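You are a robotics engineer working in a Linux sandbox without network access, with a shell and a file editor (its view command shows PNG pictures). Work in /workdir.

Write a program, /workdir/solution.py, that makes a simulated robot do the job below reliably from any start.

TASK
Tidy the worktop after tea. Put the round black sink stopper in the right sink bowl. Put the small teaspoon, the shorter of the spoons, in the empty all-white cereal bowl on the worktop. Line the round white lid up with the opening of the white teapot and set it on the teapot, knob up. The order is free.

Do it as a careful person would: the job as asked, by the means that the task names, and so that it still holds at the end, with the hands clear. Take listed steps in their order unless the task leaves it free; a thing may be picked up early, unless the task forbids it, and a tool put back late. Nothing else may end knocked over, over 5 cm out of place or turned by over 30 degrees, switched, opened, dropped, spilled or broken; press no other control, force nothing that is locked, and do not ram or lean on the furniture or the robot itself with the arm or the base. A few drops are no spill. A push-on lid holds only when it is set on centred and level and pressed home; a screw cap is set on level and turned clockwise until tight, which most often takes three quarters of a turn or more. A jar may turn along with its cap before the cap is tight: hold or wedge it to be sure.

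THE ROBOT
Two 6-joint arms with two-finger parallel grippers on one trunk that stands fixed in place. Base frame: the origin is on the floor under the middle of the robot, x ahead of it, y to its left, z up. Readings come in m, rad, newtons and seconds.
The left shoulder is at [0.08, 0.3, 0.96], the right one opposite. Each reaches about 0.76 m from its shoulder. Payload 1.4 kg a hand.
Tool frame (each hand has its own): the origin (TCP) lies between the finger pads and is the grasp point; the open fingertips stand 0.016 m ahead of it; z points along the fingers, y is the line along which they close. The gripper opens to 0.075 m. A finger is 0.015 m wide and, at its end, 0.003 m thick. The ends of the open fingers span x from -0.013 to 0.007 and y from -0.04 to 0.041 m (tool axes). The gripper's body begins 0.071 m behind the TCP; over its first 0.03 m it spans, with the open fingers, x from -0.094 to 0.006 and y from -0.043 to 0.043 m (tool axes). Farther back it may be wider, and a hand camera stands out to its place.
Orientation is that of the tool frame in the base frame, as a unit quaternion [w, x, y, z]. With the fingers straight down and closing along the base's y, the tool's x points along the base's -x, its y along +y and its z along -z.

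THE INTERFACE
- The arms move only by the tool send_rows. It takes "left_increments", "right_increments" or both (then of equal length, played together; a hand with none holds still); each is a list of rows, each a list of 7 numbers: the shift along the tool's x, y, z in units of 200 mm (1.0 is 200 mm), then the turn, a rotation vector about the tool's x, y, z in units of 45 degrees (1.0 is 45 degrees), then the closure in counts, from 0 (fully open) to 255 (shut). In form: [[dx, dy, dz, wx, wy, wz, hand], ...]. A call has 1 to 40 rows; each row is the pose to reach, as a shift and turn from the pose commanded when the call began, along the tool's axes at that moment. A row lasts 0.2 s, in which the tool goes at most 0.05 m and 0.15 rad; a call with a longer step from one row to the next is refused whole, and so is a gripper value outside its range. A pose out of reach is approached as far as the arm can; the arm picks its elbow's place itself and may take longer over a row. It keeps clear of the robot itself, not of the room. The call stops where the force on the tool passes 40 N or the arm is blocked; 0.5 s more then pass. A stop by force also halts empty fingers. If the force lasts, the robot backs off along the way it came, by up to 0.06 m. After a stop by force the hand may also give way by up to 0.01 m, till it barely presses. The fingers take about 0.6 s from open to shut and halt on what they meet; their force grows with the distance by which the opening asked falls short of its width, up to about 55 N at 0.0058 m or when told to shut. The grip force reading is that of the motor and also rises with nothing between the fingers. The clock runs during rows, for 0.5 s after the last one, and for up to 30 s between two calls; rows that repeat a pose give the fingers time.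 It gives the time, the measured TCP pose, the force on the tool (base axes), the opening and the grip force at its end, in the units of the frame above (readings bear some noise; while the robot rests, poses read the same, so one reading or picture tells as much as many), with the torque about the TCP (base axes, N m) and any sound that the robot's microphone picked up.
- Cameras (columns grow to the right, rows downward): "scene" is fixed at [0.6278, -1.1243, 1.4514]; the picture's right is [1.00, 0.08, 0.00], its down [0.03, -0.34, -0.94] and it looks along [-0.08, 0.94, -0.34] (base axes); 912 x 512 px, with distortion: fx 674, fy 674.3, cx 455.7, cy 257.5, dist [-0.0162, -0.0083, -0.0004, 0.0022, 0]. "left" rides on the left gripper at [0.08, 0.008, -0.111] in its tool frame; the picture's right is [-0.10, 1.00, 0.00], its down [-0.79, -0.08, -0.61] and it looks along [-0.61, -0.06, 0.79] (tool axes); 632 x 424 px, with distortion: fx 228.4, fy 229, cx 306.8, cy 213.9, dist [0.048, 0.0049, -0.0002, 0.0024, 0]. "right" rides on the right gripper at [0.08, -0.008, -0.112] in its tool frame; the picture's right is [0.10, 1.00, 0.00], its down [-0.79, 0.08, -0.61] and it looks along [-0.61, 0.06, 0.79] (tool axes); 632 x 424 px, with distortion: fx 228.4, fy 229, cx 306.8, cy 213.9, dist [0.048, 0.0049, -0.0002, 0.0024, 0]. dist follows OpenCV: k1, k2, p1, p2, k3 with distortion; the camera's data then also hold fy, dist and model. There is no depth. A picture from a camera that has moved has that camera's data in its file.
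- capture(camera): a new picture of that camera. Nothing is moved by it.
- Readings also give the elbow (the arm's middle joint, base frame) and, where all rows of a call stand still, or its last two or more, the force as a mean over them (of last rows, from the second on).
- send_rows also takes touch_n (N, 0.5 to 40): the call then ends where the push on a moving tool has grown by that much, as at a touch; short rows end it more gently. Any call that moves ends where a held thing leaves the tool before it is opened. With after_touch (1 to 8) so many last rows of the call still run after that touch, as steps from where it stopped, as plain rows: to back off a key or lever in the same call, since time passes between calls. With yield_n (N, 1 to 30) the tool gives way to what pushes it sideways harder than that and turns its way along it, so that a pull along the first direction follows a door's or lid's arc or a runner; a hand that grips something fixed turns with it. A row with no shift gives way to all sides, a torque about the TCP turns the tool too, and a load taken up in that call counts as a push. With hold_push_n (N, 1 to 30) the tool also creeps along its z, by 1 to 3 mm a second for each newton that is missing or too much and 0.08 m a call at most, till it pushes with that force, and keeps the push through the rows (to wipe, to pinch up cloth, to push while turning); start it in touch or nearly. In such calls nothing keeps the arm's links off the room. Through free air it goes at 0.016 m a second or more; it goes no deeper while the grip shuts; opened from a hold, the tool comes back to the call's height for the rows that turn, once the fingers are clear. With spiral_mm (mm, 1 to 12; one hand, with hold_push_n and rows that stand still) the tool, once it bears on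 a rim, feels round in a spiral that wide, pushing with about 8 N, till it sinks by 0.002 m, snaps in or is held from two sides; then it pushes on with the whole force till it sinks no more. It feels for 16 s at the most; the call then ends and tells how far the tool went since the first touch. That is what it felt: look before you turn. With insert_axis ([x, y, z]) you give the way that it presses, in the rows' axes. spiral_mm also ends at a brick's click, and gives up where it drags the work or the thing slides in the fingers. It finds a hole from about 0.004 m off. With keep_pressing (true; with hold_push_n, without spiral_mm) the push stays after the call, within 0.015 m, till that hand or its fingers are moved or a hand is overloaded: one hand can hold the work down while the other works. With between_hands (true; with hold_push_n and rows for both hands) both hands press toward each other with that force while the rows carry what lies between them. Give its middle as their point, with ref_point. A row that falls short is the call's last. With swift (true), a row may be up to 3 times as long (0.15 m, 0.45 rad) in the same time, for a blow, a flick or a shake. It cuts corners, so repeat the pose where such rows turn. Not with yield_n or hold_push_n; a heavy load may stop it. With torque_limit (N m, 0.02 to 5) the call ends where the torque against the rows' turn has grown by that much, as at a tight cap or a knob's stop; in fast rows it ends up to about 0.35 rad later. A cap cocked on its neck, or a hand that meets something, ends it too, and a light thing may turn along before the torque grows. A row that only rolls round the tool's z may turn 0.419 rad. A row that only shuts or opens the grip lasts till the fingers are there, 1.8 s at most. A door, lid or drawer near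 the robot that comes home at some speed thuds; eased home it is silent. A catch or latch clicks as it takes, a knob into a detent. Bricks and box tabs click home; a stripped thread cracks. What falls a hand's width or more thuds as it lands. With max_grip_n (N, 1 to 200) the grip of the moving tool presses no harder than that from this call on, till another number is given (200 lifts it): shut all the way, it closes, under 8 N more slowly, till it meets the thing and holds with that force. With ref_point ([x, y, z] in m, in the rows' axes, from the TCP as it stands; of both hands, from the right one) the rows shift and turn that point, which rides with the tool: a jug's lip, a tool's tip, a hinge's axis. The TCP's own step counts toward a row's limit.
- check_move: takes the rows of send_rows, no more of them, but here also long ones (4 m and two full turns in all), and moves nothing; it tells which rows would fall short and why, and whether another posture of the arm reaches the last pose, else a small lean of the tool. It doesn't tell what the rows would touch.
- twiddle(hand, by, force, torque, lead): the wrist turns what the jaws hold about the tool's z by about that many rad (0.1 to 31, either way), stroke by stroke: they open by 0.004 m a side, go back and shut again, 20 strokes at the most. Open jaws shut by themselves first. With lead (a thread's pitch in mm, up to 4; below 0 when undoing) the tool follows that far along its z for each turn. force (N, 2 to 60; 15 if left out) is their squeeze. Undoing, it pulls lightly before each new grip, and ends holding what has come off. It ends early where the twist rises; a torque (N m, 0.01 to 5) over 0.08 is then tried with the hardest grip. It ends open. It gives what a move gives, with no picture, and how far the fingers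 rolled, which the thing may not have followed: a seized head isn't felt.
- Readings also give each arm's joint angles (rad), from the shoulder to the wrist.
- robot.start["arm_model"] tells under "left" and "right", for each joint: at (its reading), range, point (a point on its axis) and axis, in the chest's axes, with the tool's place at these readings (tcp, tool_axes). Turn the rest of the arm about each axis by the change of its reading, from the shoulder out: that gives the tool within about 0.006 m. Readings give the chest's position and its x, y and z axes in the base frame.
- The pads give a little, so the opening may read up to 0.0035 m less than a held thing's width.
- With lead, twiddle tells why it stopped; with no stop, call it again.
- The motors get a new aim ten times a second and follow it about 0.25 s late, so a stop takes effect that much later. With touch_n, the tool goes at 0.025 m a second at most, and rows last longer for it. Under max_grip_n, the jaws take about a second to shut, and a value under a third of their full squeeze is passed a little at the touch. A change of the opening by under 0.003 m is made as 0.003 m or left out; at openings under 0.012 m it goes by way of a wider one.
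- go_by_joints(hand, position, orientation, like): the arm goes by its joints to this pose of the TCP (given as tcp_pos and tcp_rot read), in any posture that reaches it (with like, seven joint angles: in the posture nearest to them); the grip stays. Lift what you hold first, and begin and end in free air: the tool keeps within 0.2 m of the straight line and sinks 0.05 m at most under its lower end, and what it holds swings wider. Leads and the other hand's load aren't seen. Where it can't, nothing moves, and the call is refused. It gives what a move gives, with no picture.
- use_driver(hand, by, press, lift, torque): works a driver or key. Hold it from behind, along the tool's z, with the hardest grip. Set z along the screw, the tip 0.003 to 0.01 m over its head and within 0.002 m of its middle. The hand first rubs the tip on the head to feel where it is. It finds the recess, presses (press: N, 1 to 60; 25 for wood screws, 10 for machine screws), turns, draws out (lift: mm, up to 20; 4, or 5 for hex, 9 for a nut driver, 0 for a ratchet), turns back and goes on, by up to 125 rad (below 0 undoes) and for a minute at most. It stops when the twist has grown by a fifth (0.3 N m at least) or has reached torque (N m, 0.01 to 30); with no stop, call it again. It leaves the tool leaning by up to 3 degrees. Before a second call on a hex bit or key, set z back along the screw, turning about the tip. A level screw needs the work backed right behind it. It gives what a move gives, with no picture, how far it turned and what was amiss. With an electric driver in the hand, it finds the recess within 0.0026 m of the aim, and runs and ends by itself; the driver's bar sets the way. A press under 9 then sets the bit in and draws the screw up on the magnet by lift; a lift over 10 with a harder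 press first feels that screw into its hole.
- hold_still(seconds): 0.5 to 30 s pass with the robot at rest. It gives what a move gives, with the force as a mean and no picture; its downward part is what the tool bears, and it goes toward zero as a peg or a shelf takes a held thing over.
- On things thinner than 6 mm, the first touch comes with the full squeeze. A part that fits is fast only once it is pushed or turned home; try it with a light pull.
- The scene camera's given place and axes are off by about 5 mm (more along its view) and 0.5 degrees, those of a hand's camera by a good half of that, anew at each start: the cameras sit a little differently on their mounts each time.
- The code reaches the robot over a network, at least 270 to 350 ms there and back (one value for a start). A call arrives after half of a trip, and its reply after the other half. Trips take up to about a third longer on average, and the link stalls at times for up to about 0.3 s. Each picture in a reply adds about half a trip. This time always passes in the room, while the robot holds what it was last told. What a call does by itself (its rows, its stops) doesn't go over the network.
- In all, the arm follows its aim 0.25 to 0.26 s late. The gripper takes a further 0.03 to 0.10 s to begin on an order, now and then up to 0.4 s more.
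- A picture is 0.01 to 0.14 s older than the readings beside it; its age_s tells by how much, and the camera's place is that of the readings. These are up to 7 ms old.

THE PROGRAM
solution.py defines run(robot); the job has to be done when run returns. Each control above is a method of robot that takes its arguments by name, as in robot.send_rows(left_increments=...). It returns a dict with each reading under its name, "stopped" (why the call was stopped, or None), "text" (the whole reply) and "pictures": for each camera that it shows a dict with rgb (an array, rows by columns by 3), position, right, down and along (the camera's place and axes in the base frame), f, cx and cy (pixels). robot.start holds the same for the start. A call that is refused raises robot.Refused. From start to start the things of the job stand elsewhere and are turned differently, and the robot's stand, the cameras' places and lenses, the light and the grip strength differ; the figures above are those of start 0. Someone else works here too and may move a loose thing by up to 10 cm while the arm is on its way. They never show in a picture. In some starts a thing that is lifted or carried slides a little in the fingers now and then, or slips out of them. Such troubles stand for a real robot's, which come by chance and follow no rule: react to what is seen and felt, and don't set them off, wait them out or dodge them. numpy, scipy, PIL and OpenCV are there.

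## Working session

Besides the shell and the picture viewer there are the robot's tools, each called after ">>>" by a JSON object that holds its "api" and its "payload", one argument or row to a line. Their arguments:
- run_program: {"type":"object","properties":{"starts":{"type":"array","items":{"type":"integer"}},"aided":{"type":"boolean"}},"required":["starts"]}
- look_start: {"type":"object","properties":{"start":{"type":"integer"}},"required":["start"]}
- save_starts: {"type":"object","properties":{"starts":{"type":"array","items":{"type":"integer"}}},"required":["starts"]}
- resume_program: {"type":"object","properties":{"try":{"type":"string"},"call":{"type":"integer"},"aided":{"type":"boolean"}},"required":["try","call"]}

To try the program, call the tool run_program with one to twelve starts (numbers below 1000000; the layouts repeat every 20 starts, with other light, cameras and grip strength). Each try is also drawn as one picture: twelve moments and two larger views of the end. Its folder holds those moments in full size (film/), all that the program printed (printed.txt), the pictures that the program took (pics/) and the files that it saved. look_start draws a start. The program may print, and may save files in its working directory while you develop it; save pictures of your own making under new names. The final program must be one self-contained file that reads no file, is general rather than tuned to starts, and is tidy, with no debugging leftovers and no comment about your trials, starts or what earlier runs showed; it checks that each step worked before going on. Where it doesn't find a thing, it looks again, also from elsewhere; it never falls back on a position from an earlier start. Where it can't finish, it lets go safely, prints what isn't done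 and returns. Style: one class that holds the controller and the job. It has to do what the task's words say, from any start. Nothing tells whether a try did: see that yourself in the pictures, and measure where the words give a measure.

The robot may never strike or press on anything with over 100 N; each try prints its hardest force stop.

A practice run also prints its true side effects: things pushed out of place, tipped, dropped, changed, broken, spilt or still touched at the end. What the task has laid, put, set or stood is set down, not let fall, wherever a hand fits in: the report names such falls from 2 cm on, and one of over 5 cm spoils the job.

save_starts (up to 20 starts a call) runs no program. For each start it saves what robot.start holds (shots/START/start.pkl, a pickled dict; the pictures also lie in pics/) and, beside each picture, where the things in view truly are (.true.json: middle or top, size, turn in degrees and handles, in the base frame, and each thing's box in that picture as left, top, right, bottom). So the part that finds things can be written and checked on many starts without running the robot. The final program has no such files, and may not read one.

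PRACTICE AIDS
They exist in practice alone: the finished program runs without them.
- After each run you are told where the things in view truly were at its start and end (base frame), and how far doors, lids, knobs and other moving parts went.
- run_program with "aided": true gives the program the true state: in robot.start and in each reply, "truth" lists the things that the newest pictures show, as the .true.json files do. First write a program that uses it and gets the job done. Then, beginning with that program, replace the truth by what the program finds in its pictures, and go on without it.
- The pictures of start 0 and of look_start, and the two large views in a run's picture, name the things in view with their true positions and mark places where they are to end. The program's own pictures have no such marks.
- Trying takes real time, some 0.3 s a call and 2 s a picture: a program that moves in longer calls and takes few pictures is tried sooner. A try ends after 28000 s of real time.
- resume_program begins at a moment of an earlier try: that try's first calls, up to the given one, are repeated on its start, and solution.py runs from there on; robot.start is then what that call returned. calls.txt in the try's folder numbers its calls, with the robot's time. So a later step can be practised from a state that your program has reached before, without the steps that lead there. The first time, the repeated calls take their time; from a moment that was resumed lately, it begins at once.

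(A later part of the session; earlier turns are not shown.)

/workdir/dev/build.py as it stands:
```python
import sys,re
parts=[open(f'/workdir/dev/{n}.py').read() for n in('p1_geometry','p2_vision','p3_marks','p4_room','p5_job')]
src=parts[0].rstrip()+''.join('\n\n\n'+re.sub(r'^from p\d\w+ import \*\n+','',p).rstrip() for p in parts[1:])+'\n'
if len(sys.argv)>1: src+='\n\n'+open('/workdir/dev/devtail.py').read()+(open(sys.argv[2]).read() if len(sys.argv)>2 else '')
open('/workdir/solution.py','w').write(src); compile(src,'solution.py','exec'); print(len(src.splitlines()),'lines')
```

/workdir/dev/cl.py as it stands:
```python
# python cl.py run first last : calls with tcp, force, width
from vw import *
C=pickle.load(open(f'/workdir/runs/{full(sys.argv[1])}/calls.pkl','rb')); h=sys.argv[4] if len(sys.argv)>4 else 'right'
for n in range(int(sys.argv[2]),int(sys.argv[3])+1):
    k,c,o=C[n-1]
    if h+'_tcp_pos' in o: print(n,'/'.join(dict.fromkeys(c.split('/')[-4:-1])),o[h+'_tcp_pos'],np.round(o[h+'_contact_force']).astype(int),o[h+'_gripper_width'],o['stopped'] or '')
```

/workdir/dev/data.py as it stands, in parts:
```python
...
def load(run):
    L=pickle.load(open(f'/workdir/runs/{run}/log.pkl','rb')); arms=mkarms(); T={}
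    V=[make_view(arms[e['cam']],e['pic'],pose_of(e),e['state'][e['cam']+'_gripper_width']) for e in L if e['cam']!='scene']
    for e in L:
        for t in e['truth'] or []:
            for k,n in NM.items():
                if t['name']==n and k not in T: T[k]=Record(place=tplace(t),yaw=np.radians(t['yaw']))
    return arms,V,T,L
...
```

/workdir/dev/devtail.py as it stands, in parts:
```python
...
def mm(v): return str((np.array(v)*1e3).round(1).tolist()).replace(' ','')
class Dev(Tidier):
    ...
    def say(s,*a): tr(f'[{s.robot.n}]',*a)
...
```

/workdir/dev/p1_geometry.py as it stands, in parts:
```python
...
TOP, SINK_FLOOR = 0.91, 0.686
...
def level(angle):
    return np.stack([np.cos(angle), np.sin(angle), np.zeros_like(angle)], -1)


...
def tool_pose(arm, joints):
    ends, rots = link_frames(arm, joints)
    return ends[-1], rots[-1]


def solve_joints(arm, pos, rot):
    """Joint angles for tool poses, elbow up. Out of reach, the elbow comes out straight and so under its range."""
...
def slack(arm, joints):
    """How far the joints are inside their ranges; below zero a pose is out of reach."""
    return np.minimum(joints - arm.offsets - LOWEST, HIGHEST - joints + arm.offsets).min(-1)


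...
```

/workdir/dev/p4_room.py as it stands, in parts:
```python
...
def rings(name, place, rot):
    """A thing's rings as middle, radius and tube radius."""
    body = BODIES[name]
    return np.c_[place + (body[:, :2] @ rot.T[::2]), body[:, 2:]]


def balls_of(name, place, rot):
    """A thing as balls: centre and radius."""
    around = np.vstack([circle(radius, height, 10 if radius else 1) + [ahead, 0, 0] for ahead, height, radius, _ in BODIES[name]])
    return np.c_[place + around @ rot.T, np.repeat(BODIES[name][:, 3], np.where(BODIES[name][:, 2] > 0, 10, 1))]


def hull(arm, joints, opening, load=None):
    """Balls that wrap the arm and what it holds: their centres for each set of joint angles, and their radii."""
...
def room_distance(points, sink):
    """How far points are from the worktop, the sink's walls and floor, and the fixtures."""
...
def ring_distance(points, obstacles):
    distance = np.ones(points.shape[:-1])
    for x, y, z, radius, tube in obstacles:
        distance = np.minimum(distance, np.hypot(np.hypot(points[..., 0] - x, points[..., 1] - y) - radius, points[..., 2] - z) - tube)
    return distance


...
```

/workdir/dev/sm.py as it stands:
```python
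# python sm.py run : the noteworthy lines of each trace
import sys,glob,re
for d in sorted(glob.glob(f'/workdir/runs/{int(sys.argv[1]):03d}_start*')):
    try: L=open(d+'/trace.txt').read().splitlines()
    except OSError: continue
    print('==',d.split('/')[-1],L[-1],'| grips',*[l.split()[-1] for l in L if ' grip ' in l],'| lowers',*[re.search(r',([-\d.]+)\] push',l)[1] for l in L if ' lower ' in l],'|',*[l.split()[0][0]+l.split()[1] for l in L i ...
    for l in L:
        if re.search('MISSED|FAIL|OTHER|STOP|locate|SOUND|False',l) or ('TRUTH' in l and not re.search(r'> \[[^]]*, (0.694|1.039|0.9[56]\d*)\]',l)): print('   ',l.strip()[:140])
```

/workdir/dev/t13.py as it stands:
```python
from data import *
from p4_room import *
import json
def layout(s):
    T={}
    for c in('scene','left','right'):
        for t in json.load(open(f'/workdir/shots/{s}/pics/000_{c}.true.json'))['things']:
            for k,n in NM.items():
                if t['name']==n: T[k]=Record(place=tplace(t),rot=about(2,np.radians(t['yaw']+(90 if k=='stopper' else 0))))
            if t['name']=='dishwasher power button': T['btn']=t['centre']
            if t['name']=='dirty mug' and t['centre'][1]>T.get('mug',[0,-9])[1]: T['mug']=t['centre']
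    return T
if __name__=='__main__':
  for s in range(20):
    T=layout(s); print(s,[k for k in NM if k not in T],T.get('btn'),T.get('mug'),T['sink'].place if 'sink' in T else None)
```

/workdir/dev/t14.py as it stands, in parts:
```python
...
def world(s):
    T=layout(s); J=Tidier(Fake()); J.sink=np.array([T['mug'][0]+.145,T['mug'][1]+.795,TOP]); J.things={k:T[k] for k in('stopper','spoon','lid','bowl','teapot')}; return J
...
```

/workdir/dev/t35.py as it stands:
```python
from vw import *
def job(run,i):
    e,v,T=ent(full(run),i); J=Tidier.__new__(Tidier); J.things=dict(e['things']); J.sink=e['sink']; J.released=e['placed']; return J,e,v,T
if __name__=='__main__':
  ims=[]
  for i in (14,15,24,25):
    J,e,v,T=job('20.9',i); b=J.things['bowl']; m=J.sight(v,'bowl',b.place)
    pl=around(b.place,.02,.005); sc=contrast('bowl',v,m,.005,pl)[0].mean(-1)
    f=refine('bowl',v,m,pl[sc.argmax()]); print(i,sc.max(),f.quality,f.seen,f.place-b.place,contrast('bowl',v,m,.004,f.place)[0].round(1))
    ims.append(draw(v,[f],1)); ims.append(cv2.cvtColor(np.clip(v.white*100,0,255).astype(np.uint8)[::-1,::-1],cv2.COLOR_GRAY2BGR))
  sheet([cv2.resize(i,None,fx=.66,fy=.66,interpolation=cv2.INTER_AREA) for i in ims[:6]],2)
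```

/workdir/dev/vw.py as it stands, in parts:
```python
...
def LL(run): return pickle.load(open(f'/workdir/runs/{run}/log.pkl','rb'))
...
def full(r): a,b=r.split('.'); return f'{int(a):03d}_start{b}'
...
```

```bash
cd /workdir/dev; grep -l ",52.3\] push" ../runs/02*/trace.txt; python cl.py 24.246 46 66 left; python cl.py 20.6 44 58 left; python - <<'E'
import pickle,numpy as np
from p5_job import *
for r,a,b in (('024_start246',49,63),):
    C=pickle.load(open(f'/workdir/runs/{r}/calls.pkl','rb'))
    for n in range(a,b):
        k,c,o=C[n-1]; print(n,o['left_joint angles'],o['left_elbow'],o['left_wrist_torque'])
E
```

```text
../runs/020_start6/trace.txt
46 take/grip [0.4754, 0.2914, 0.9206] [-2 -1  1] 0.0018 
47 take/rise/follow [0.4735, 0.2912, 0.9568] [-1  0 -2] 0.0018 
48 hover/travel/follow [0.6037, 0.2369, 1.0074] [-7  1 -3] 0.0018 
49 hover/travel/follow [0.6736, 0.1957, 0.8057] [3 0 2] 0.0018 
50 hover/travel/follow [0.657, 0.1983, 0.7456] [1 1 2] 0.0018 
51 lower/nudge [0.6539, 0.1978, 0.7311] [-5  1  1] 0.0018 
52 lower/nudge [0.6548, 0.1969, 0.7225] [-11   2   2] 0.0018 
53 lower/nudge [0.6596, 0.196, 0.7187] [-3  1  1] 0.0018 
54 lower/nudge [0.6604, 0.1962, 0.72] [-4  1  3] 0.0018 
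55 lower/nudge [0.6593, 0.1968, 0.7181] [ 9 -1  1] 0.0018 
56 lower/nudge [0.6614, 0.1962, 0.7188] [ 4 -1  3] 0.0018 
57 lower/nudge [0.6588, 0.1962, 0.7188] [4 1 5] 0.0018 
58 lower/nudge [0.6582, 0.1968, 0.717] [ 8 -1  4] 0.0018 
59 lower/nudge [0.6596, 0.1969, 0.7178] [3 0 5] 0.0018 
60 lower/nudge [0.6593, 0.1965, 0.718] [ 4 -1  6] 0.0018 
61 lower/nudge [0.6613, 0.1971, 0.7185] [ 2 -1  4] 0.0018 
62 let_go/grip [0.6617, 0.1968, 0.719] [1 0 5] 0.0238 
63 let_go/rise/follow [0.6601, 0.1962, 0.749] [ 7  0 -2] 0.0238 
64 let_go/grip [0.6604, 0.1966, 0.7553] [3 0 0] 0.0745 
65 confirm/travel/follow [0.7069, 0.1829, 0.7815] [-4  1  0] 0.0745 
44 take/grip [0.4762, 0.2904, 0.921] [-1  0  3] 0.002 
45 take/rise/follow [0.4743, 0.2901, 0.9567] [ 1  0 -3] 0.002 
46 hover/travel/follow [0.6103, 0.155, 0.9628] [-6  1 -1] 0.002 
47 hover/travel/follow [0.6726, 0.1906, 0.7971] [ 8 -1  0] 0.002 
48 hover/travel/follow [0.6555, 0.1935, 0.741] [-4  0  1] 0.002 
49 lower/nudge [0.6565, 0.1971, 0.7343] [-8  0  1] 0.002 
50 lower/nudge [0.6564, 0.1975, 0.7255] [-4  0  2] 0.002 
51 lower/nudge [0.6602, 0.1969, 0.7189] [-1  0  1] 0.002 
52 lower/nudge [0.6584, 0.1965, 0.7195] [-5  0  2] 0.002 
53 lower/nudge [0.6604, 0.1966, 0.7187] [-2  1  3] 0.002 
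54 lower/nudge [0.6601, 0.1967, 0.7195] [2 1 3] 0.002 
55 let_go/grip [0.66, 0.1971, 0.7192] [-5  0  4] 0.024 
56 let_go/rise/follow [0.6574, 0.1975, 0.7485] [ 6 -1 -1] 0.024 
57 let_go/grip [0.6598, 0.1966, 0.7569] [0 0 0] 0.0744 
58 confirm/travel/follow [0.6782, 0.1885, 0.7937] [ 2  0 -2] 0.0744 
49 [0.126, 1.25, 0.0, 0.621, 0.777, 1.18, -1.147] [0.3281, 0.266, 1.0429] [-0.04, 0.04, 0.07]
50 [0.126, 1.368, 0.0, 0.585, 0.792, 1.183, -1.15] [0.3361, 0.265, 1.013] [-0.04, 0.07, 0.04]
51 [0.129, 1.379, 0.0, 0.62, 0.756, 1.187, -1.154] [0.3368, 0.264, 1.0099] [-0.03, 0.04, -0.02]
52 [0.131, 1.398, 0.0, 0.618, 0.737, 1.187, -1.152] [0.338, 0.2641, 1.005] [-0.03, 0.0, -0.02]
53 [0.133, 1.428, 0.0, 0.576, 0.735, 1.194, -1.152] [0.3391, 0.263, 0.998] [0.01, 0.04, -0.04]
54 [0.131, 1.395, 0.0, 0.644, 0.682, 1.192, -1.152] [0.3369, 0.2631, 1.006] [0.05, -0.05, 0.01]
55 [0.131, 1.424, 0.0, 0.586, 0.728, 1.19, -1.154] [0.3391, 0.2629, 0.999] [0.05, 0.03, 0.02]
56 [0.129, 1.428, 0.0, 0.581, 0.723, 1.187, -1.154] [0.339, 0.264, 0.9979] [0.05, 0.03, 0.02]
57 [0.131, 1.401, 0.0, 0.632, 0.696, 1.185, -1.152] [0.338, 0.2641, 1.0041] [0.02, 0.02, -0.02]
58 [0.129, 1.433, 0.0, 0.569, 0.744, 1.185, -1.152] [0.3391, 0.264, 0.9961] [0.07, 0.06, 0.0]
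59 [0.129, 1.422, 0.0, 0.59, 0.723, 1.185, -1.152] [0.339, 0.2639, 0.9988] [0.04, 0.02, 0.03]
60 [0.129, 1.412, 0.0, 0.613, 0.709, 1.185, -1.152] [0.3382, 0.2641, 1.0021] [0.02, 0.08, -0.05]
61 [0.127, 1.426, 0.0, 0.581, 0.723, 1.185, -1.152] [0.339, 0.2641, 0.998] [0.02, -0.05, 0.02]
62 [0.129, 1.417, 0.0, 0.6, 0.707, 1.185, -1.152] [0.3389, 0.2641, 1.0001] [0.04, 0.03, -0.01]
```

```bash
cd /workdir/dev; ls ../runs/024_start246/film; cat > t46.py <<'E'
from t35 import *
for r,n in (('24.246',61),('20.6',54),('24.120',57),('24.267',57)):
    L=LL(full(r)); e=L[10]
    C=pickle.load(open(f'/workdir/runs/{full(r)}/calls.pkl','rb')); o=C[n-1][2]
    arm=Record(name='left',base=np.array([.06,.3,.96]),offsets=e['offsets'])
    w,x,y,z=o['left_tcp_rot']; q=solve_joints(arm,np.array(o['left_tcp_pos']),Rotation.from_quat([x,y,z,w]).as_matrix())+arm.offsets
    c,rad=hull(arm,q,0.002); d=room_distance(c,e['sink'])-rad
    pos,rot=tool_pose(arm,q)
    print(r,e['cam'],'tcp',pos-e['sink']*[1,1,0],'z',rot[:,2],'x',rot[:,0],'slack',slack(arm,q))
    print('  ',[(int(i),int(d[i]*1e3),(c[i]-e['sink']*[1,1,0]).round(3).tolist()) for i in np.argsort(d)[:9]])
E
python t46.py
```

```text
00_0s.png
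01_20s.png
02_40s.png
03_61s.png
04_98s.png
05_118s.png
06_149s.png
07_179s.png
08_217s.png
09_256s.png
10_301s.png
11_343s.png
24.246 left tcp [-0.057 -0.035  0.736] z [ 0.386 -0.45  -0.805] x [-0.075  0.855 -0.514] slack 0.036706602123012244
   [(14, 17, [-0.138, 0.005, 0.928]), (30, 18, [-0.117, 0.09, 0.786]), (5, 23, [-0.154, 0.007, 0.958]), (20, 25, [-0.116, -0.012, 0.803]), (6, 26, [-0.181, 0.011, 0.97]), (31, 28, [-0.102, 0.094, 0.79]), (19, 30, [-0.12, 0.004, 0.896]), (32, 35, [-0.056, -0.039, 0.727]), (18, 36, [-0.108, -0.01, 0.872])]
20.6 left tcp [-0.059 -0.035  0.738] z [ 0.387 -0.453 -0.803] x [-0.07   0.854 -0.516] slack 0.06750300497324546
   [(14, 16, [-0.139, 0.005, 0.93]), (30, 18, [-0.118, 0.09, 0.787]), (5, 23, [-0.156, 0.007, 0.959]), (20, 24, [-0.117, -0.012, 0.805]), (31, 28, [-0.103, 0.094, 0.792]), (6, 28, [-0.182, 0.011, 0.972]), (19, 29, [-0.121, 0.004, 0.898]), (18, 35, [-0.11, -0.009, 0.873]), (23, 37, [-0.113, -0.07, 0.84])]
24.120 left tcp [-0.072 -0.003  0.712] z [ 0.131  0.267 -0.955] x [ 0.034 -0.964 -0.264] slack 0.2532088215354056
   [(38, 11, [-0.073, -0.001, 0.702]), (32, 11, [-0.068, -0.001, 0.703]), (39, 22, [-0.078, -0.003, 0.715]), (50, 23, [-0.075, 0.009, 0.715]), (44, 23, [-0.069, 0.009, 0.716]), (33, 24, [-0.067, -0.003, 0.717]), (31, 25, [-0.092, -0.117, 0.802]), (30, 26, [-0.077, -0.117, 0.804]), (22, 27, [-0.111, -0.016, 0.794])]
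24.267 left tcp [-0.085  0.037  0.707] z [ 0.07   0.257 -0.964] x [-0.251 -0.931 -0.266] slack 0.23021474401536568
   [(38, 6, [-0.087, 0.04, 0.697]), (32, 6, [-0.081, 0.038, 0.697]), (39, 18, [-0.09, 0.038, 0.711]), (33, 18, [-0.079, 0.035, 0.711]), (50, 18, [-0.084, 0.049, 0.711]), (44, 18, [-0.079, 0.048, 0.711]), (31, 21, [-0.122, -0.071, 0.799]), (22, 23, [-0.115, 0.032, 0.794]), (55, 27, [-0.081, 0.102, 0.787])]
```

View /workdir/runs/024_start246/film.png

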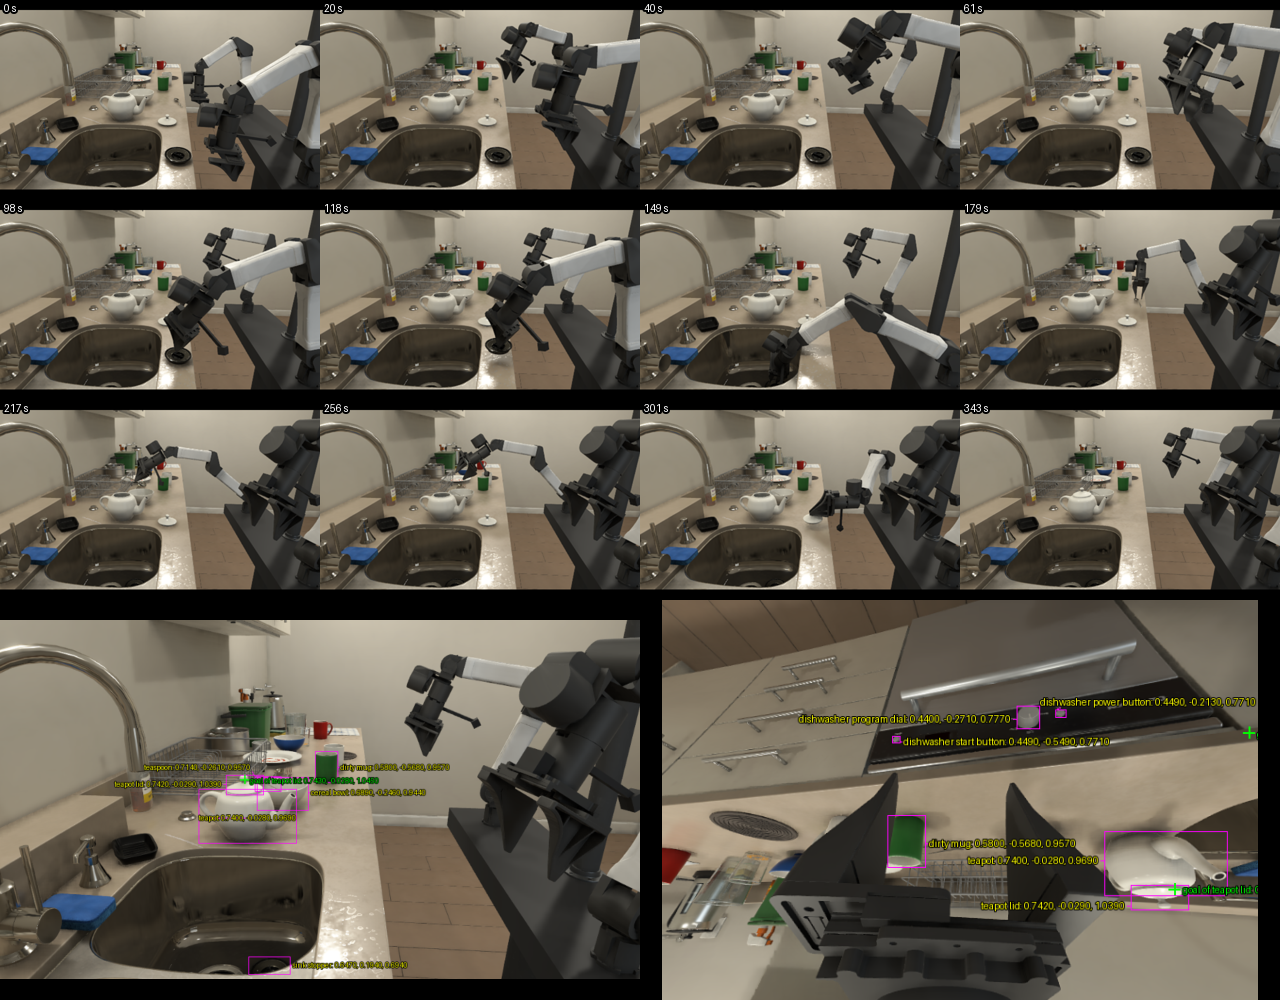

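```bash
cd /workdir/dev; python - <<'E'
import cv2,numpy as np,glob
a=cv2.imread('../runs/024_start246/film/06_149s.png'); print(a.shape)
h,w=a.shape[:2]
a=a[int(h*.4):,int(w*.2):int(w*.85)]
a=cv2.resize(a,None,fx=1000/a.shape[1],fy=1000/a.shape[1],interpolation=cv2.INTER_CUBIC)
cv2.imwrite('m.png',(255*(a/255)**.6).astype(np.uint8))
E
sed -n 50,66p ../runs/024_start246/calls.txt | cut -c1-90
```

```text
(400, 640, 3)
50 127.4 s send_rows
51 129.2 s send_rows
52 131.0 s send_rows
53 132.8 s send_rows
54 134.6 s send_rows
55 136.4 s send_rows
56 138.3 s send_rows
57 140.1 s send_rows
58 141.9 s send_rows
59 143.7 s send_rows
60 145.5 s send_rows
61 147.3 s send_rows
62 148.7 s send_rows
63 151.3 s send_rows
64 152.9 s send_rows
65 155.4 s send_rows
66 155.7 s capture
```

View /workdir/dev/m.png

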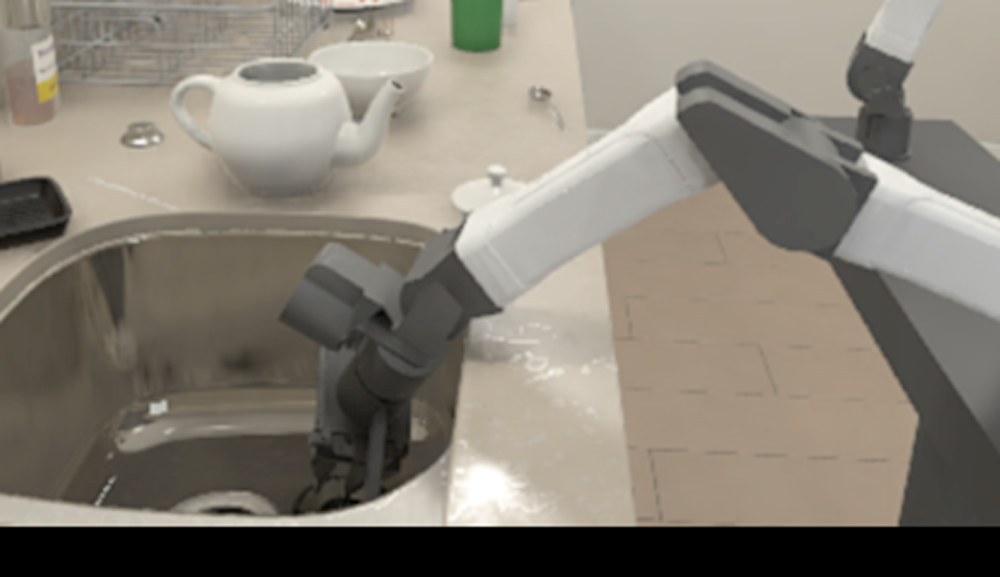

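```bash
cd /workdir/dev; cat t14.py; echo ------; cat t42.py; echo ------; cat t43.py
```

```text
from t13 import *
from p5_job import *
class Fake:
    def __init__(s):
        s.start={}
        for n,y in(('right',-.3),('left',.3)):
            a=Record(name=n,base=np.array([.06,y,.96])); p,r=tool_pose(a,mirrored(a,PARKED)); x,y,z,w=Rotation.from_matrix(r).as_quat()
            s.start.update({n+'_tcp_pos':p,n+'_tcp_rot':[w,x,y,z],n+'_gripper_width':.075})
def world(s):
    T=layout(s); J=Tidier(Fake()); J.sink=np.array([T['mug'][0]+.145,T['mug'][1]+.795,TOP]); J.things={k:T[k] for k in('stopper','spoon','lid','bowl','teapot')}; return J
def att(r):
    z=r[:,2]; y=r[:,1]; lean=np.degrees(np.arcsin(y[2])); head=np.degrees(np.arctan2(-y[0],y[1])); f=level(np.radians(head)); return f'h{head:.0f} t{np.degrees(np.arctan2(z@f,-z[2])):.0f} l{lean:.0f}'
def plan(J,verbose=True):
    out=[]
    for n,b in(('stopper',lambda:sink_berths(J.sink)),('spoon',lambda:bowl_berths(J.things['bowl'].place)),('lid',lambda:teapot_berths(J.things['teapot'].place))):
        t0=time.time(); g=J.choose_grasp(n,J.things[n],b()); th=J.things.pop(n)
        if g:
            p=J.choose_berth(g.arm,held(n,th,g.pos,g.rot),b()); out.append(f'{n[:3]} {g.arm.name[0]} {g.merit:.1f} [{att(g.rot)} > {att(p.rot)}] {time.time()-t0:.0f}s')
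        else: out.append(f'{n[:3]} NONE {time.time()-t0:.0f}s')
    return out
if __name__=='__main__':
    for s in range(20): print(s,' | '.join(plan(world(s))),flush=True)
------
from t41 import *
class Stop(Exception): pass
rng=np.random.default_rng(0)
for r,i in(('20.6',15),('20.9',11),('20.0',11)):
    J=mkjob(r,i); b=J.things['bowl'].place; B=bowl_berths(b); n=0; out=[]
    for f in('grip','hover','lower','follow','recover'): setattr(J,f,lambda *a:None)
    while n<30:
        a=rng.uniform(2.0,4.3); d=rng.uniform(.06,.12); yaw=rng.uniform(0,6.28); sp=Record(place=b+d*level(a),rot=about(2,yaw))
        if n==0 and r=='20.6': sp=Record(place=np.array([.621,-.253,TOP]),rot=about(2,np.radians(-112)))
        bl=balls_of('spoon',sp.place,sp.rot)
        if (ring_distance(bl[:,:3],rings('bowl',b,UPRIGHT))-bl[:,3]).min()<-.003: continue
        n+=1; J.things['spoon']=sp; tag=f'd{np.linalg.norm(sp.place-b)*1e3:.0f}/{np.degrees(np.arccos(sp.rot[:,0]@unit(b-sp.place))):.0f}'
        if J.choose_grasp('spoon',sp,B): out.append('ok'); continue
        try: J.draw_out_spoon(B); out.append('drag' if J.choose_grasp('spoon',J.things['spoon'],B) else 'DRAG-NONE:'+tag)
        except RuntimeError: out.append('NONE:'+tag)
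    print(r,' '.join(out))
------
from t14 import *
from multiprocessing import Pool
class Stop(Exception): pass
def one(s):
    rng=np.random.default_rng(s); out={}
    for name in sys.argv[1:]:
        res=[]
        while len(res)<8:
            J=world(s); th=J.things[name]; p=th.place+rng.uniform(.05,.1)*level(rng.uniform(0,6.28)); r=th.rot@about(2,rng.uniform(-.4,.4))
            bl=balls_of(name,p,r); oth=np.vstack([rings(k,t.place,t.rot) for k,t in J.things.items() if k!=name])
            if (ring_distance(bl[:,:3],oth)-bl[:,3]).min()<.02 or abs(room_distance(np.c_[bl[:,:2],0*bl[:,0]+TOP+.02],J.sink)-.02).max()>.002: continue
            J.things[name]=Record(place=p,rot=r)
            n={'bowl':'spoon','teapot':'lid'}.get(name,name)
            b={'stopper':lambda:sink_berths(J.sink),'spoon':lambda:bowl_berths(J.things['bowl'].place),'lid':lambda:teapot_berths(J.things['teapot'].place)}[n]()
            if J.choose_grasp(n,J.things[n],b): res.append('.'); continue
            for f in('grip','hover','lower','follow','recover','put','take_back'): setattr(J,f,lambda *a:None)
            try:
                if n=='spoon':
                    J.draw_out_spoon(*([b] if J.draw_out_spoon.__code__.co_argcount>1 else [])); res.append('d' if J.choose_grasp(n,J.things[n],b) else 'D')
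                elif n=='lid':
                    def take(n,bb):
                        if not J.choose_grasp(n,J.things[n],bb): raise RuntimeError
                    J.take=take; J.berth=lambda *a:None; J.bring_lid_nearer(b); res.append('n')
                else: res.append('X')
            except RuntimeError: res.append('X')
        out[name]=''.join(res)
    return out
if __name__=='__main__':
    R=Pool(2).map(one,range(20),1)
    for n in sys.argv[1:]: print(n,' '.join(r[n] for r in R))
```

```bash
cd /workdir/dev; time OMP_NUM_THREADS=1 timeout 570 python t43.py stopper lid teapot bowl
```

```text
stopper ........ ........ ........ ........ ........ ........ ........ ........ ........ ........ ........ ........ ........ ........ ........ ........ ........ ........ ........ ........
lid ...n.nnn ........ nn....n. .....n.. n....n.. .n...... nnnn.n.. ...n.... .n...... n....... ........ n.nn.... .nnn..n. .......n nnn....n .n....nn n.....n. ........ ........ ..n.....
teapot ........ ........ ........ ........ ........ ........ ........ ........ ........ ........ ........ ........ ........ ........ ........ ........ ........ ........ ........ ........
bowl d....dd. ........ ........ ........ ........ ........ ...d.... ........ ........ ........ ........ ........ ........ ........ ........ ........ X....... ..d.X... ........ ...X....
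real	2m43.566s
user	4m47.991s
sys	0m10.207s
```

```bash
cd /workdir/dev; python - <<'E'
from t14 import *
for s in range(20):
    J=world(s); k=J.sink
    print(s,'sink',k[:2].round(3),' '.join(f"{n[:3]}{((t.place-k)[:2]*1e3).round().astype(int).tolist()}@{np.degrees(np.arctan2(t.rot[1,0],t.rot[0,0])):.0f}".replace(', ',',') for n,t in J.things.items()))
E
```

```text
0 sink [0.675 0.277] sto[-248,-78]@158 spo[-143,-484]@-73 lid[-239,-296]@-46 bow[25,-457]@-90 tea[25,-287]@0
1 sink [0.625 0.227] sto[-238,-39]@139 spo[-227,-494]@45 lid[-208,-307]@56 bow[-42,-519]@-44 tea[25,-287]@0
2 sink [0.675 0.177] sto[-243,-124]@-25 spo[-145,-468]@86 lid[-251,-267]@57 bow[25,-457]@-90 tea[30,-268]@-177
3 sink [0.625 0.227] sto[-258,7]@-95 spo[-197,-442]@-113 lid[-217,-160]@-133 bow[-39,-535]@-143 tea[88,-298]@-2
4 sink [0.675 0.277] sto[-231,25]@-162 spo[-243,-423]@127 lid[-224,-249]@-98 bow[-61,-500]@-94 tea[25,-287]@0
5 sink [0.675 0.277] sto[-238,40]@-179 spo[-227,-436]@-9 lid[-259,-332]@91 bow[-53,-498]@-100 tea[25,-287]@0
6 sink [0.725 0.227] sto[-246,60]@147 spo[-253,-490]@-74 lid[-199,-213]@163 bow[-36,-473]@85 tea[18,-255]@-12
7 sink [0.675 0.277] sto[-247,-90]@11 spo[-188,-542]@-145 lid[-246,-278]@54 bow[-18,-468]@5 tea[17,-254]@9
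8 sink [0.675 0.277] sto[-244,-93]@-136 spo[-160,-441]@-92 lid[-218,-302]@9 bow[-15,-478]@94 tea[25,-287]@0
9 sink [0.625 0.177] sto[-257,-94]@-82 spo[-232,-444]@-166 lid[-257,-341]@89 bow[-40,-490]@-59 tea[21,-246]@-5
10 sink [0.675 0.227] sto[-254,49]@-73 spo[-223,-455]@-119 lid[-230,-232]@-161 bow[-29,-497]@82 tea[60,-288]@176
11 sink [0.675 0.227] sto[-257,54]@-81 spo[-207,-508]@-159 lid[-227,-266]@-86 bow[-25,-489]@82 tea[25,-287]@0
12 sink [0.625 0.327] sto[-231,-18]@95 spo[-260,-483]@-121 lid[-222,-231]@45 bow[-23,-543]@-171 tea[25,-287]@0
13 sink [0.675 0.277] sto[-252,-44]@25 spo[-218,-469]@5 lid[-254,-208]@87 bow[-17,-449]@177 tea[25,-287]@0
14 sink [0.675 0.277] sto[-259,-59]@95 spo[-211,-497]@-51 lid[-229,-347]@-172 bow[-56,-480]@-82 tea[-3,-263]@165
15 sink [0.675 0.227] sto[-250,-72]@-84 spo[-244,-443]@-151 lid[-213,-317]@-27 bow[-54,-512]@-59 tea[29,-310]@179
16 sink [0.625 0.277] sto[-223,-71]@96 spo[-224,-470]@-101 lid[-181,-259]@162 bow[-54,-496]@8 tea[15,-287]@175
17 sink [0.725 0.227] sto[-232,-79]@86 spo[-201,-454]@89 lid[-261,-269]@-176 bow[-46,-482]@79 tea[-33,-269]@158
18 sink [0.675 0.177] sto[-249,15]@-35 spo[-210,-437]@-66 lid[-245,-214]@77 bow[-33,-501]@105 tea[-1,-256]@171
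19 sink [0.675 0.277] sto[-239,7]@54 spo[-169,-449]@172 lid[-224,-192]@111 bow[25,-457]@-90 tea[22,-244]@178
```

```bash
cd /workdir/runs; grep -H -E "left the tool|slipped|missed the" 01[5-9]_*/trace.txt 02*/trace.txt | grep -v "FAIL Trouble: stopped" | sed -e 's#/trace.txt##' -e 's#stopped in row \([0-9]*\).*#row \1#' | cut -c1-150
```

```text
016_start6:[46] FAIL stow stopper: the fingers missed the stopper
017_start4:   [124] STOP tidy/bring_lid/take/rise/follow/play row 9
018_start8:   [42] STOP tidy/tidy/bring_lid/take/rise/follow/play row 11
020_start6:   [84] STOP tidy/bring_spoon/take/rise/follow/play row 12
020_start6:   [339] STOP tidy/bring_lid/line_up/peep/travel/follow/play row 5
021_start6:   [150] STOP tidy/tidy/bring_spoon/take/rise/follow/play row 10
023_start16:   [111] STOP tidy/bring_spoon/aim_at/find/travel/follow/play row 6
023_start16:   [173] STOP tidy/bring_spoon/take/rise/follow/play row 7
024_start309:   [129] STOP tidy/bring_lid/line_up/peep/travel/follow/play row 6
```

```bash
cd /workdir/dev; cat > patch_move.py <<'E'
import os
_rng=np.random.default_rng(int(os.getcwd().split('start')[-1])); _done=set()
def _shift(s,n):
    if n in _done or n not in s.things: return
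    _done.add(n); t=s.things[n]
    for _ in range(200):
        p=t.place+_rng.uniform(.03,.1)*level(_rng.uniform(0,6.28)); bl=balls_of(n,p,t.rot)
        oth=np.vstack([rings(k,o.place,o.rot) for k,o in s.things.items() if k!=n])
        if (ring_distance(bl[:,:3],oth)-bl[:,3]).min()>.01 and abs(room_distance(np.c_[bl[:,:2],0*bl[:,0]+TOP+.02],s.sink)-.02).max()<.002 and p[0]<.76: break
    s.say('INJECT',n,mm(p-t.place)); s.things[n]=Record(place=p,rot=t.rot)
def _wrap(fn,which):
    old=getattr(Dev,fn)
    def f(s,*a):
        _shift(s,which(a)); return old(s,*a)
    setattr(Dev,fn,f)
_wrap('reach_for',lambda a:a[0]); _wrap('line_up',lambda a:'teapot'); _wrap('aim_at',lambda a:a[1])
E
python build.py dev patch_move.py; sed -i "s/MISSED|FAIL/INJECT|MISSED|FAIL/" sm.py
```

```text
1426 lines
```

>>> {"api": "run_program", "payload": {
  "starts": [330,351,372,393,414,435],
  "aided": true
}}

```text
start 330: the program ran to its end; ended at 438 s after 197 calls; force stops 0; side effects: none; picture: runs/025_start330/film.png
truly, at the start (base frame, m): sink stopper middle [0.421, 0.276, 0.918], turned -163.0 degrees; teaspoon middle [0.452, -0.228, 0.917], turned -119.0 degrees; cereal bowl middle [0.646, -0.27, 0.944], turned 82.0 degrees; teapot lid middle [0.445, -0.005, 0.93], turned -161.0 degrees; teapot middle [0.739, -0.061, 0.969], turned 176.0 degrees; dishwasher program dial middle [0.39, -0.271, 0.777], turned to 0.0 degrees (shut 0.0, open 240.0); dishwasher start button middle [0.399, -0.549, 0.771], slid to -0.0 (shut 0.0, open 0.002); dirty mug middle [0.53, -0.568, 0.957], turned -90.0 degrees; right sink cupboard door middle [0.411, 0.169, 0.495], turned to 0.0 degrees (shut 0.0, open 100.0); dishwasher door middle [0.436, -0.311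, 0.467], turned to -0.0 degrees (shut 0.0, open 88.0)
truly, at the end (base frame, m): sink stopper middle [0.6, 0.191, 0.694], turned -163.0 degrees; right sink bowl top [0.675, 0.227, 0.686], turned -90.0 degrees; teaspoon middle [0.67, -0.283, 0.957], turned 151.0 degrees; cereal bowl middle [0.646, -0.27, 0.944], turned 82.0 degrees; teapot lid middle [0.736, -0.062, 1.039], turned -129.0 degrees; teapot middle [0.739, -0.061, 0.969], turned 177.0 degrees; dishwasher program dial middle [0.39, -0.271, 0.777], turned to 0.0 degrees (shut 0.0, open 240.0); dirty mug middle [0.53, -0.568, 0.957], turned -90.0 degrees; dishwasher power button middle [0.399, -0.213, 0.771], slid to -0.0 (shut 0.0, open 0.002); dishwasher start button middle [0.399, -0.549, 0.771], slid to -0.0 (shut 0.0, open 0.002); dirty mug middle [0.51, -0.718, 0.957], turned -90.0 degrees
truly, parts that move: dishwasher program dial turns from 0 (shut) to 240 (open) degrees: 0 at the start, 0 to 0 on the way, 0 at the end; dishwasher start button slides from 0 (shut) to 2 (open) mm: -0 at the start, -0 to -0 on the way, -0 at the end; right sink cupboard door turns from 0 (shut) to 100 (open) degrees: 0 at the start, 0 to 0 on the way, 0 at the end; dishwasher door turns from 0 (shut) to 88 (open) degrees: -0 at the start, -0 to -0 on the way, -0 at the end; disposer button slides from 0 (shut) to 6 (open) mm: -0 at the start, -0 to -0 on the way, -0 at the end; dishwasher power button slides from 0 (shut) to 2 (open) mm: -0 at the start, -0 to -0 on the way, -0 at the end; tap spout turns from -50 (shut) to 50 (open) degrees: 50 at the start, 50 to 50 on the way, 50 at the end; tap lever turns from 0 (shut) to 30 (open) degrees: 0 at the start, 0 to 0 on the way, 0 at the end
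Done.

start 351: the program ran to its end; ended at 338 s after 162 calls; force stops 0; side effects: none; picture: runs/025_start351/film.png
truly, at the start (base frame, m): sink stopper middle [0.419, 0.281, 0.918], turned -171.0 degrees; teaspoon middle [0.468, -0.281, 0.917], turned -159.0 degrees; cereal bowl middle [0.65, -0.262, 0.944], turned 82.0 degrees; teapot lid middle [0.448, -0.039, 0.93], turned -86.0 degrees; teapot middle [0.696, -0.06, 0.969], turned 0.0 degrees; dishwasher program dial middle [0.39, -0.271, 0.777], turned to 0.0 degrees (shut 0.0, open 240.0); dishwasher start button middle [0.399, -0.549, 0.771], slid to -0.0 (shut 0.0, open 0.002); dirty mug middle [0.53, -0.568, 0.957], turned -90.0 degrees; left sink cupboard door middle [0.411, 0.523, 0.495], turned to 0.0 degrees (shut 0.0, open 88.0); dishwasher door middle [0.436, -0.311, 0.467], turned to -0.0 degrees (shut 0.0, open 88.0)
truly, at the end (base frame, m): sink stopper middle [0.608, 0.187, 0.694], turned -165.0 degrees; right sink bowl top [0.675, 0.227, 0.686], turned -90.0 degrees; teaspoon middle [0.68, -0.263, 0.957], turned 180.0 degrees; cereal bowl middle [0.65, -0.262, 0.944], turned 82.0 degrees; teapot lid middle [0.699, -0.059, 1.039], turned -37.0 degrees; teapot middle [0.697, -0.061, 0.969], turned 2.0 degrees; dishwasher program dial middle [0.39, -0.271, 0.777], turned to 0.0 degrees (shut 0.0, open 240.0); dirty mug middle [0.53, -0.568, 0.957], turned -90.0 degrees; dishwasher power button middle [0.399, -0.213, 0.771], slid to -0.0 (shut 0.0, open 0.002); dishwasher start button middle [0.399, -0.549, 0.771], slid to -0.0 (shut 0.0, open 0.002); dirty mug middle [0.51, -0.718, 0.957], turned -90.0 degrees
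truly, parts that move: dishwasher program dial turns from 0 (shut) to 240 (open) degrees: 0 at the start, 0 to 0 on the way, 0 at the end; dishwasher start button slides from 0 (shut) to 2 (open) mm: -0 at the start, -0 to -0 on the way, -0 at the end; left sink cupboard door turns from 0 (shut) to 88 (open) degrees: 0 at the start, 0 to 0 on the way, 0 at the end; dishwasher door turns from 0 (shut) to 88 (open) degrees: -0 at the start, -0 to -0 on the way, -0 at the end; dishwasher power button slides from 0 (shut) to 2 (open) mm: -0 at the start, -0 to -0 on the way, -0 at the end; tap spout turns from -50 (shut) to 50 (open) degrees: 50 at the start, 50 to 50 on the way, 50 at the end; tap lever turns from 0 (shut) to 30 (open) degrees: 0 at the start, 0 to 0 on the way, 0 at the end; tap heat knob turns from 0 (shut) to 60 (open) degrees: 0 at the start, 0 to 0 on the way, 0 at the end
Done.

start 372: the program ran to its end; ended at 532 s after 244 calls; force stops 0; side effects: none; picture: runs/025_start372/film.png
truly, at the start (base frame, m): sink stopper middle [0.394, 0.309, 0.918], turned 5.0 degrees; teaspoon middle [0.365, -0.156, 0.917], turned -121.0 degrees; cereal bowl middle [0.602, -0.216, 0.944], turned -171.0 degrees; teapot lid middle [0.403, 0.096, 0.93], turned 45.0 degrees; teapot middle [0.646, 0.04, 0.969], turned 0.0 degrees; dirty mug middle [0.48, -0.468, 0.957], turned -90.0 degrees; dirty mug middle [0.46, -0.618, 0.957], turned -90.0 degrees; dishwasher start button middle [0.349, -0.449, 0.771], slid to -0.0 (shut 0.0, open 0.002); dishwasher program dial middle [0.34, -0.171, 0.777], turned to 0.0 degrees (shut 0.0, open 240.0); dirty fork middle [0.622, -0.44, 0.921], turned -86.0 degrees; dirty spoon middle [0.668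, -0.445, 0.919], turned -95.0 degrees; dishwasher power button middle [0.349, -0.113, 0.771], slid to -0.0 (shut 0.0, open 0.002)
truly, at the end (base frame, m): teaspoon middle [0.625, -0.202, 0.958], turned -124.0 degrees; cereal bowl middle [0.602, -0.216, 0.944], turned -170.0 degrees; teapot lid middle [0.653, 0.04, 1.039], turned 46.0 degrees; teapot middle [0.646, 0.04, 0.969], turned 0.0 degrees; dirty mug middle [0.48, -0.468, 0.957], turned -90.0 degrees; dishwasher start button middle [0.349, -0.449, 0.771], slid to -0.0 (shut 0.0, open 0.002); dirty mug middle [0.46, -0.618, 0.957], turned -90.0 degrees; dishwasher program dial middle [0.34, -0.171, 0.777], turned to 0.0 degrees (shut 0.0, open 240.0); dishwasher power button middle [0.349, -0.113, 0.771], slid to -0.0 (shut 0.0, open 0.002); dirty fork middle [0.622, -0.44, 0.921], turned -86.0 degrees; dirty spoon middle [0.668, -0.445, 0.919], turned -95.0 degrees
truly, parts that move: dishwasher start button slides from 0 (shut) to 2 (open) mm: -0 at the start, -0 to -0 on the way, -0 at the end; dishwasher program dial turns from 0 (shut) to 240 (open) degrees: 0 at the start, 0 to 0 on the way, 0 at the end; dishwasher power button slides from 0 (shut) to 2 (open) mm: -0 at the start, -0 to -0 on the way, -0 at the end; disposer button slides from 0 (shut) to 6 (open) mm: -0 at the start, -0 to -0 on the way, -0 at the end; tap spout turns from -50 (shut) to 50 (open) degrees: 50 at the start, 50 to 50 on the way, 50 at the end; soap pump slides from 0 (shut) to 14 (open) mm: -0 at the start, -0 to -0 on the way, -0 at the end; soap pump collar turns from 0 (shut) to 70 (open) degrees: 0 at the start, 0 to 0 on the way, 0 at the end; tap heat knob turns from 0 (shut) to 60 (open) degrees: 0 at the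 start, 0 to 0 on the way, 0 at the end
Trouble: stopped in row 8 (left hand): the held thing left the tool; the commanded pose is now the measured one.
Trouble: the lid is not on the teapot yet.
Trouble: the lid is out of reach.
Done.

start 393: the program ran to its end; ended at 419 s after 196 calls; force stops 0; side effects: none; picture: runs/025_start393/film.png
truly, at the start (base frame, m): sink stopper middle [0.423, 0.233, 0.918], turned -65.0 degrees; teaspoon middle [0.457, -0.192, 0.917], turned 5.0 degrees; cereal bowl middle [0.658, -0.172, 0.944], turned 177.0 degrees; teapot lid middle [0.421, 0.069, 0.93], turned 87.0 degrees; teapot middle [0.696, -0.01, 0.969], turned 0.0 degrees; dishwasher program dial middle [0.39, -0.221, 0.777], turned to 0.0 degrees (shut 0.0, open 240.0); dishwasher power button middle [0.399, -0.163, 0.771], slid to -0.0 (shut 0.0, open 0.002); dishwasher start button middle [0.399, -0.499, 0.771], slid to -0.0 (shut 0.0, open 0.002); dirty mug middle [0.53, -0.518, 0.957], turned -90.0 degrees; right sink cupboard door middle [0.411, 0.219, 0.495], turned to 0.0 degrees (shut 0.0, open 100.0); dirty mug middle [0.51, -0.668, 0.957], turned -90.0 degrees; dirty fork middle [0.672, -0.49, 0.921], turned -86.0 degrees; dishwasher door middle [0.436, -0.261, 0.467], turned to -0.0 degrees (shut 0.0, open 88.0)
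truly, at the end (base frame, m): sink stopper middle [0.609, 0.277, 0.694], turned 0.0 degrees; right sink bowl top [0.675, 0.277, 0.686], turned -90.0 degrees; teaspoon middle [0.636, -0.191, 0.957], turned 33.0 degrees; cereal bowl middle [0.658, -0.172, 0.944], turned 177.0 degrees; teapot lid middle [0.702, -0.012, 1.039], turned 88.0 degrees; teapot middle [0.696, -0.01, 0.969], turned 0.0 degrees; dirty mug middle [0.53, -0.518, 0.957], turned -90.0 degrees; dishwasher start button middle [0.399, -0.499, 0.771], slid to -0.0 (shut 0.0, open 0.002); dishwasher program dial middle [0.39, -0.221, 0.777], turned to 0.0 degrees (shut 0.0, open 240.0); dishwasher power button middle [0.399, -0.163, 0.771], slid to -0.0 (shut 0.0, open 0.002); dirty mug middle [0.51, -0.668, 0.957], turned -90.0 degrees
truly, parts that move: dishwasher program dial turns from 0 (shut) to 240 (open) degrees: 0 at the start, 0 to 0 on the way, 0 at the end; dishwasher power button slides from 0 (shut) to 2 (open) mm: -0 at the start, -0 to -0 on the way, -0 at the end; dishwasher start button slides from 0 (shut) to 2 (open) mm: -0 at the start, -0 to -0 on the way, -0 at the end; right sink cupboard door turns from 0 (shut) to 100 (open) degrees: 0 at the start, 0 to 0 on the way, 0 at the end; dishwasher door turns from 0 (shut) to 88 (open) degrees: -0 at the start, -0 to -0 on the way, -0 at the end; tap spout turns from -50 (shut) to 50 (open) degrees: 50 at the start, 50 to 50 on the way, 50 at the end; soap pump slides from 0 (shut) to 14 (open) mm: -0 at the start, -0 to -0 on the way, -0 at the end; soap pump collar turns from 0 (shut) to 70 (open) degrees: 0 at the start, 0 to 0 on the way, 0 at the end
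Done.

start 414: the program ran to its end; ended at 378 s after 176 calls; force stops 0; side effects: none; picture: runs/025_start414/film.png
truly, at the start (base frame, m): sink stopper middle [0.416, 0.218, 0.918], turned 5.0 degrees; right sink bowl top [0.675, 0.277, 0.686], turned -90.0 degrees; teaspoon middle [0.464, -0.22, 0.917], turned -51.0 degrees; cereal bowl middle [0.619, -0.203, 0.944], turned -82.0 degrees; teapot lid middle [0.446, -0.07, 0.93], turned -172.0 degrees; teapot middle [0.676, 0.013, 0.969], turned 165.0 degrees; dishwasher program dial middle [0.39, -0.221, 0.777], turned to 0.0 degrees (shut 0.0, open 240.0); dishwasher power button middle [0.399, -0.163, 0.771], slid to -0.0 (shut 0.0, open 0.002); dishwasher start button middle [0.399, -0.499, 0.771], slid to -0.0 (shut 0.0, open 0.002); dirty mug middle [0.53, -0.518, 0.957], turned -90.0 degrees; right sink cupboard door middle [0.411, 0.219, 0.495], turned to 0.0 degrees (shut 0.0, open 100.0); dirty mug middle [0.51, -0.668, 0.957], turned -90.0 degrees; dirty fork middle [0.672, -0.49, 0.921], turned -86.0 degrees; dishwasher door middle [0.436, -0.261, 0.467], turned to -0.0 degrees (shut 0.0, open 88.0)
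truly, at the end (base frame, m): sink stopper middle [0.604, 0.241, 0.694], turned 2.0 degrees; right sink bowl top [0.675, 0.277, 0.686], turned -90.0 degrees; teaspoon middle [0.591, -0.197, 0.957], turned -19.0 degrees; cereal bowl middle [0.619, -0.203, 0.944], turned -82.0 degrees; teapot lid middle [0.674, 0.015, 1.039], turned 177.0 degrees; teapot middle [0.676, 0.013, 0.969], turned 165.0 degrees; dirty mug middle [0.53, -0.518, 0.957], turned -90.0 degrees; dishwasher program dial middle [0.39, -0.221, 0.777], turned to 0.0 degrees (shut 0.0, open 240.0); dishwasher start button middle [0.399, -0.499, 0.771], slid to -0.0 (shut 0.0, open 0.002); dishwasher power button middle [0.399, -0.163, 0.771], slid to -0.0 (shut 0.0, open 0.002); dirty mug middle [0.51, -0.668, 0.957], turned -90.0 degrees
truly, parts that move: dishwasher program dial turns from 0 (shut) to 240 (open) degrees: 0 at the start, 0 to 0 on the way, 0 at the end; dishwasher power button slides from 0 (shut) to 2 (open) mm: -0 at the start, -0 to -0 on the way, -0 at the end; dishwasher start button slides from 0 (shut) to 2 (open) mm: -0 at the start, -0 to -0 on the way, -0 at the end; right sink cupboard door turns from 0 (shut) to 100 (open) degrees: 0 at the start, 0 to 0 on the way, 0 at the end; dishwasher door turns from 0 (shut) to 88 (open) degrees: -0 at the start, -0 to -0 on the way, -0 at the end; tap spout turns from -50 (shut) to 50 (open) degrees: 50 at the start, 50 to 50 on the way, 50 at the end; soap pump collar turns from 0 (shut) to 70 (open) degrees: 0 at the start, 0 to 0 on the way, 0 at the end; soap pump slides from 0 (shut) to 14 (open) mm: -0 at the start, -0 to -0 on the way, -0 at the end
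Done.

start 435: the program ran to its end; ended at 363 s after 168 calls; force stops 0; side effects: none; picture: runs/025_start435/film.png
truly, at the start (base frame, m): sink stopper middle [0.425, 0.155, 0.918], turned -174.0 degrees; teaspoon middle [0.431, -0.216, 0.917], turned -151.0 degrees; cereal bowl middle [0.621, -0.285, 0.944], turned -59.0 degrees; teapot lid middle [0.462, -0.09, 0.93], turned -27.0 degrees; teapot middle [0.708, -0.083, 0.969], turned 179.0 degrees; dishwasher program dial middle [0.39, -0.271, 0.777], turned to 0.0 degrees (shut 0.0, open 240.0); dishwasher start button middle [0.399, -0.549, 0.771], slid to -0.0 (shut 0.0, open 0.002); dirty mug middle [0.53, -0.568, 0.957], turned -90.0 degrees; right sink cupboard door middle [0.411, 0.169, 0.495], turned to 0.0 degrees (shut 0.0, open 100.0); dishwasher door middle [0.436, -0.311, 0.467], turned to -0.0 degrees (shut 0.0, open 88.0); dirty fork middle [0.672, -0.54, 0.921], turned -86.0 degrees
truly, at the end (base frame, m): sink stopper middle [0.589, 0.183, 0.694], turned -166.0 degrees; right sink bowl top [0.675, 0.227, 0.686], turned -90.0 degrees; cereal bowl middle [0.621, -0.285, 0.944], turned -59.0 degrees; teapot lid middle [0.706, -0.084, 1.039], turned 16.0 degrees; teapot middle [0.708, -0.083, 0.969], turned 180.0 degrees; dishwasher program dial middle [0.39, -0.271, 0.777], turned to 0.0 degrees (shut 0.0, open 240.0); dirty mug middle [0.53, -0.568, 0.957], turned -90.0 degrees; dishwasher power button middle [0.399, -0.213, 0.771], slid to -0.0 (shut 0.0, open 0.002); dishwasher start button middle [0.399, -0.549, 0.771], slid to -0.0 (shut 0.0, open 0.002); dirty mug middle [0.51, -0.718, 0.957], turned -90.0 degrees
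truly, parts that move: dishwasher program dial turns from 0 (shut) to 240 (open) degrees: 0 at the start, 0 to 0 on the way, 0 at the end; dishwasher start button slides from 0 (shut) to 2 (open) mm: -0 at the start, -0 to -0 on the way, -0 at the end; right sink cupboard door turns from 0 (shut) to 100 (open) degrees: 0 at the start, 0 to 0 on the way, 0 at the end; dishwasher door turns from 0 (shut) to 88 (open) degrees: -0 at the start, -0 to -0 on the way, -0 at the end; dishwasher power button slides from 0 (shut) to 2 (open) mm: -0 at the start, -0 to -0 on the way, -0 at the end; tap spout turns from -50 (shut) to 50 (open) degrees: 50 at the start, 50 to 50 on the way, 50 at the end; soap pump collar turns from 0 (shut) to 70 (open) degrees: 0 at the start, 0 to 0 on the way, 0 at the end; soap pump slides from 0 (shut) to 14 (open) mm: -0 at the start, -0 to -0 on the way, -0 at the end
Done.
```

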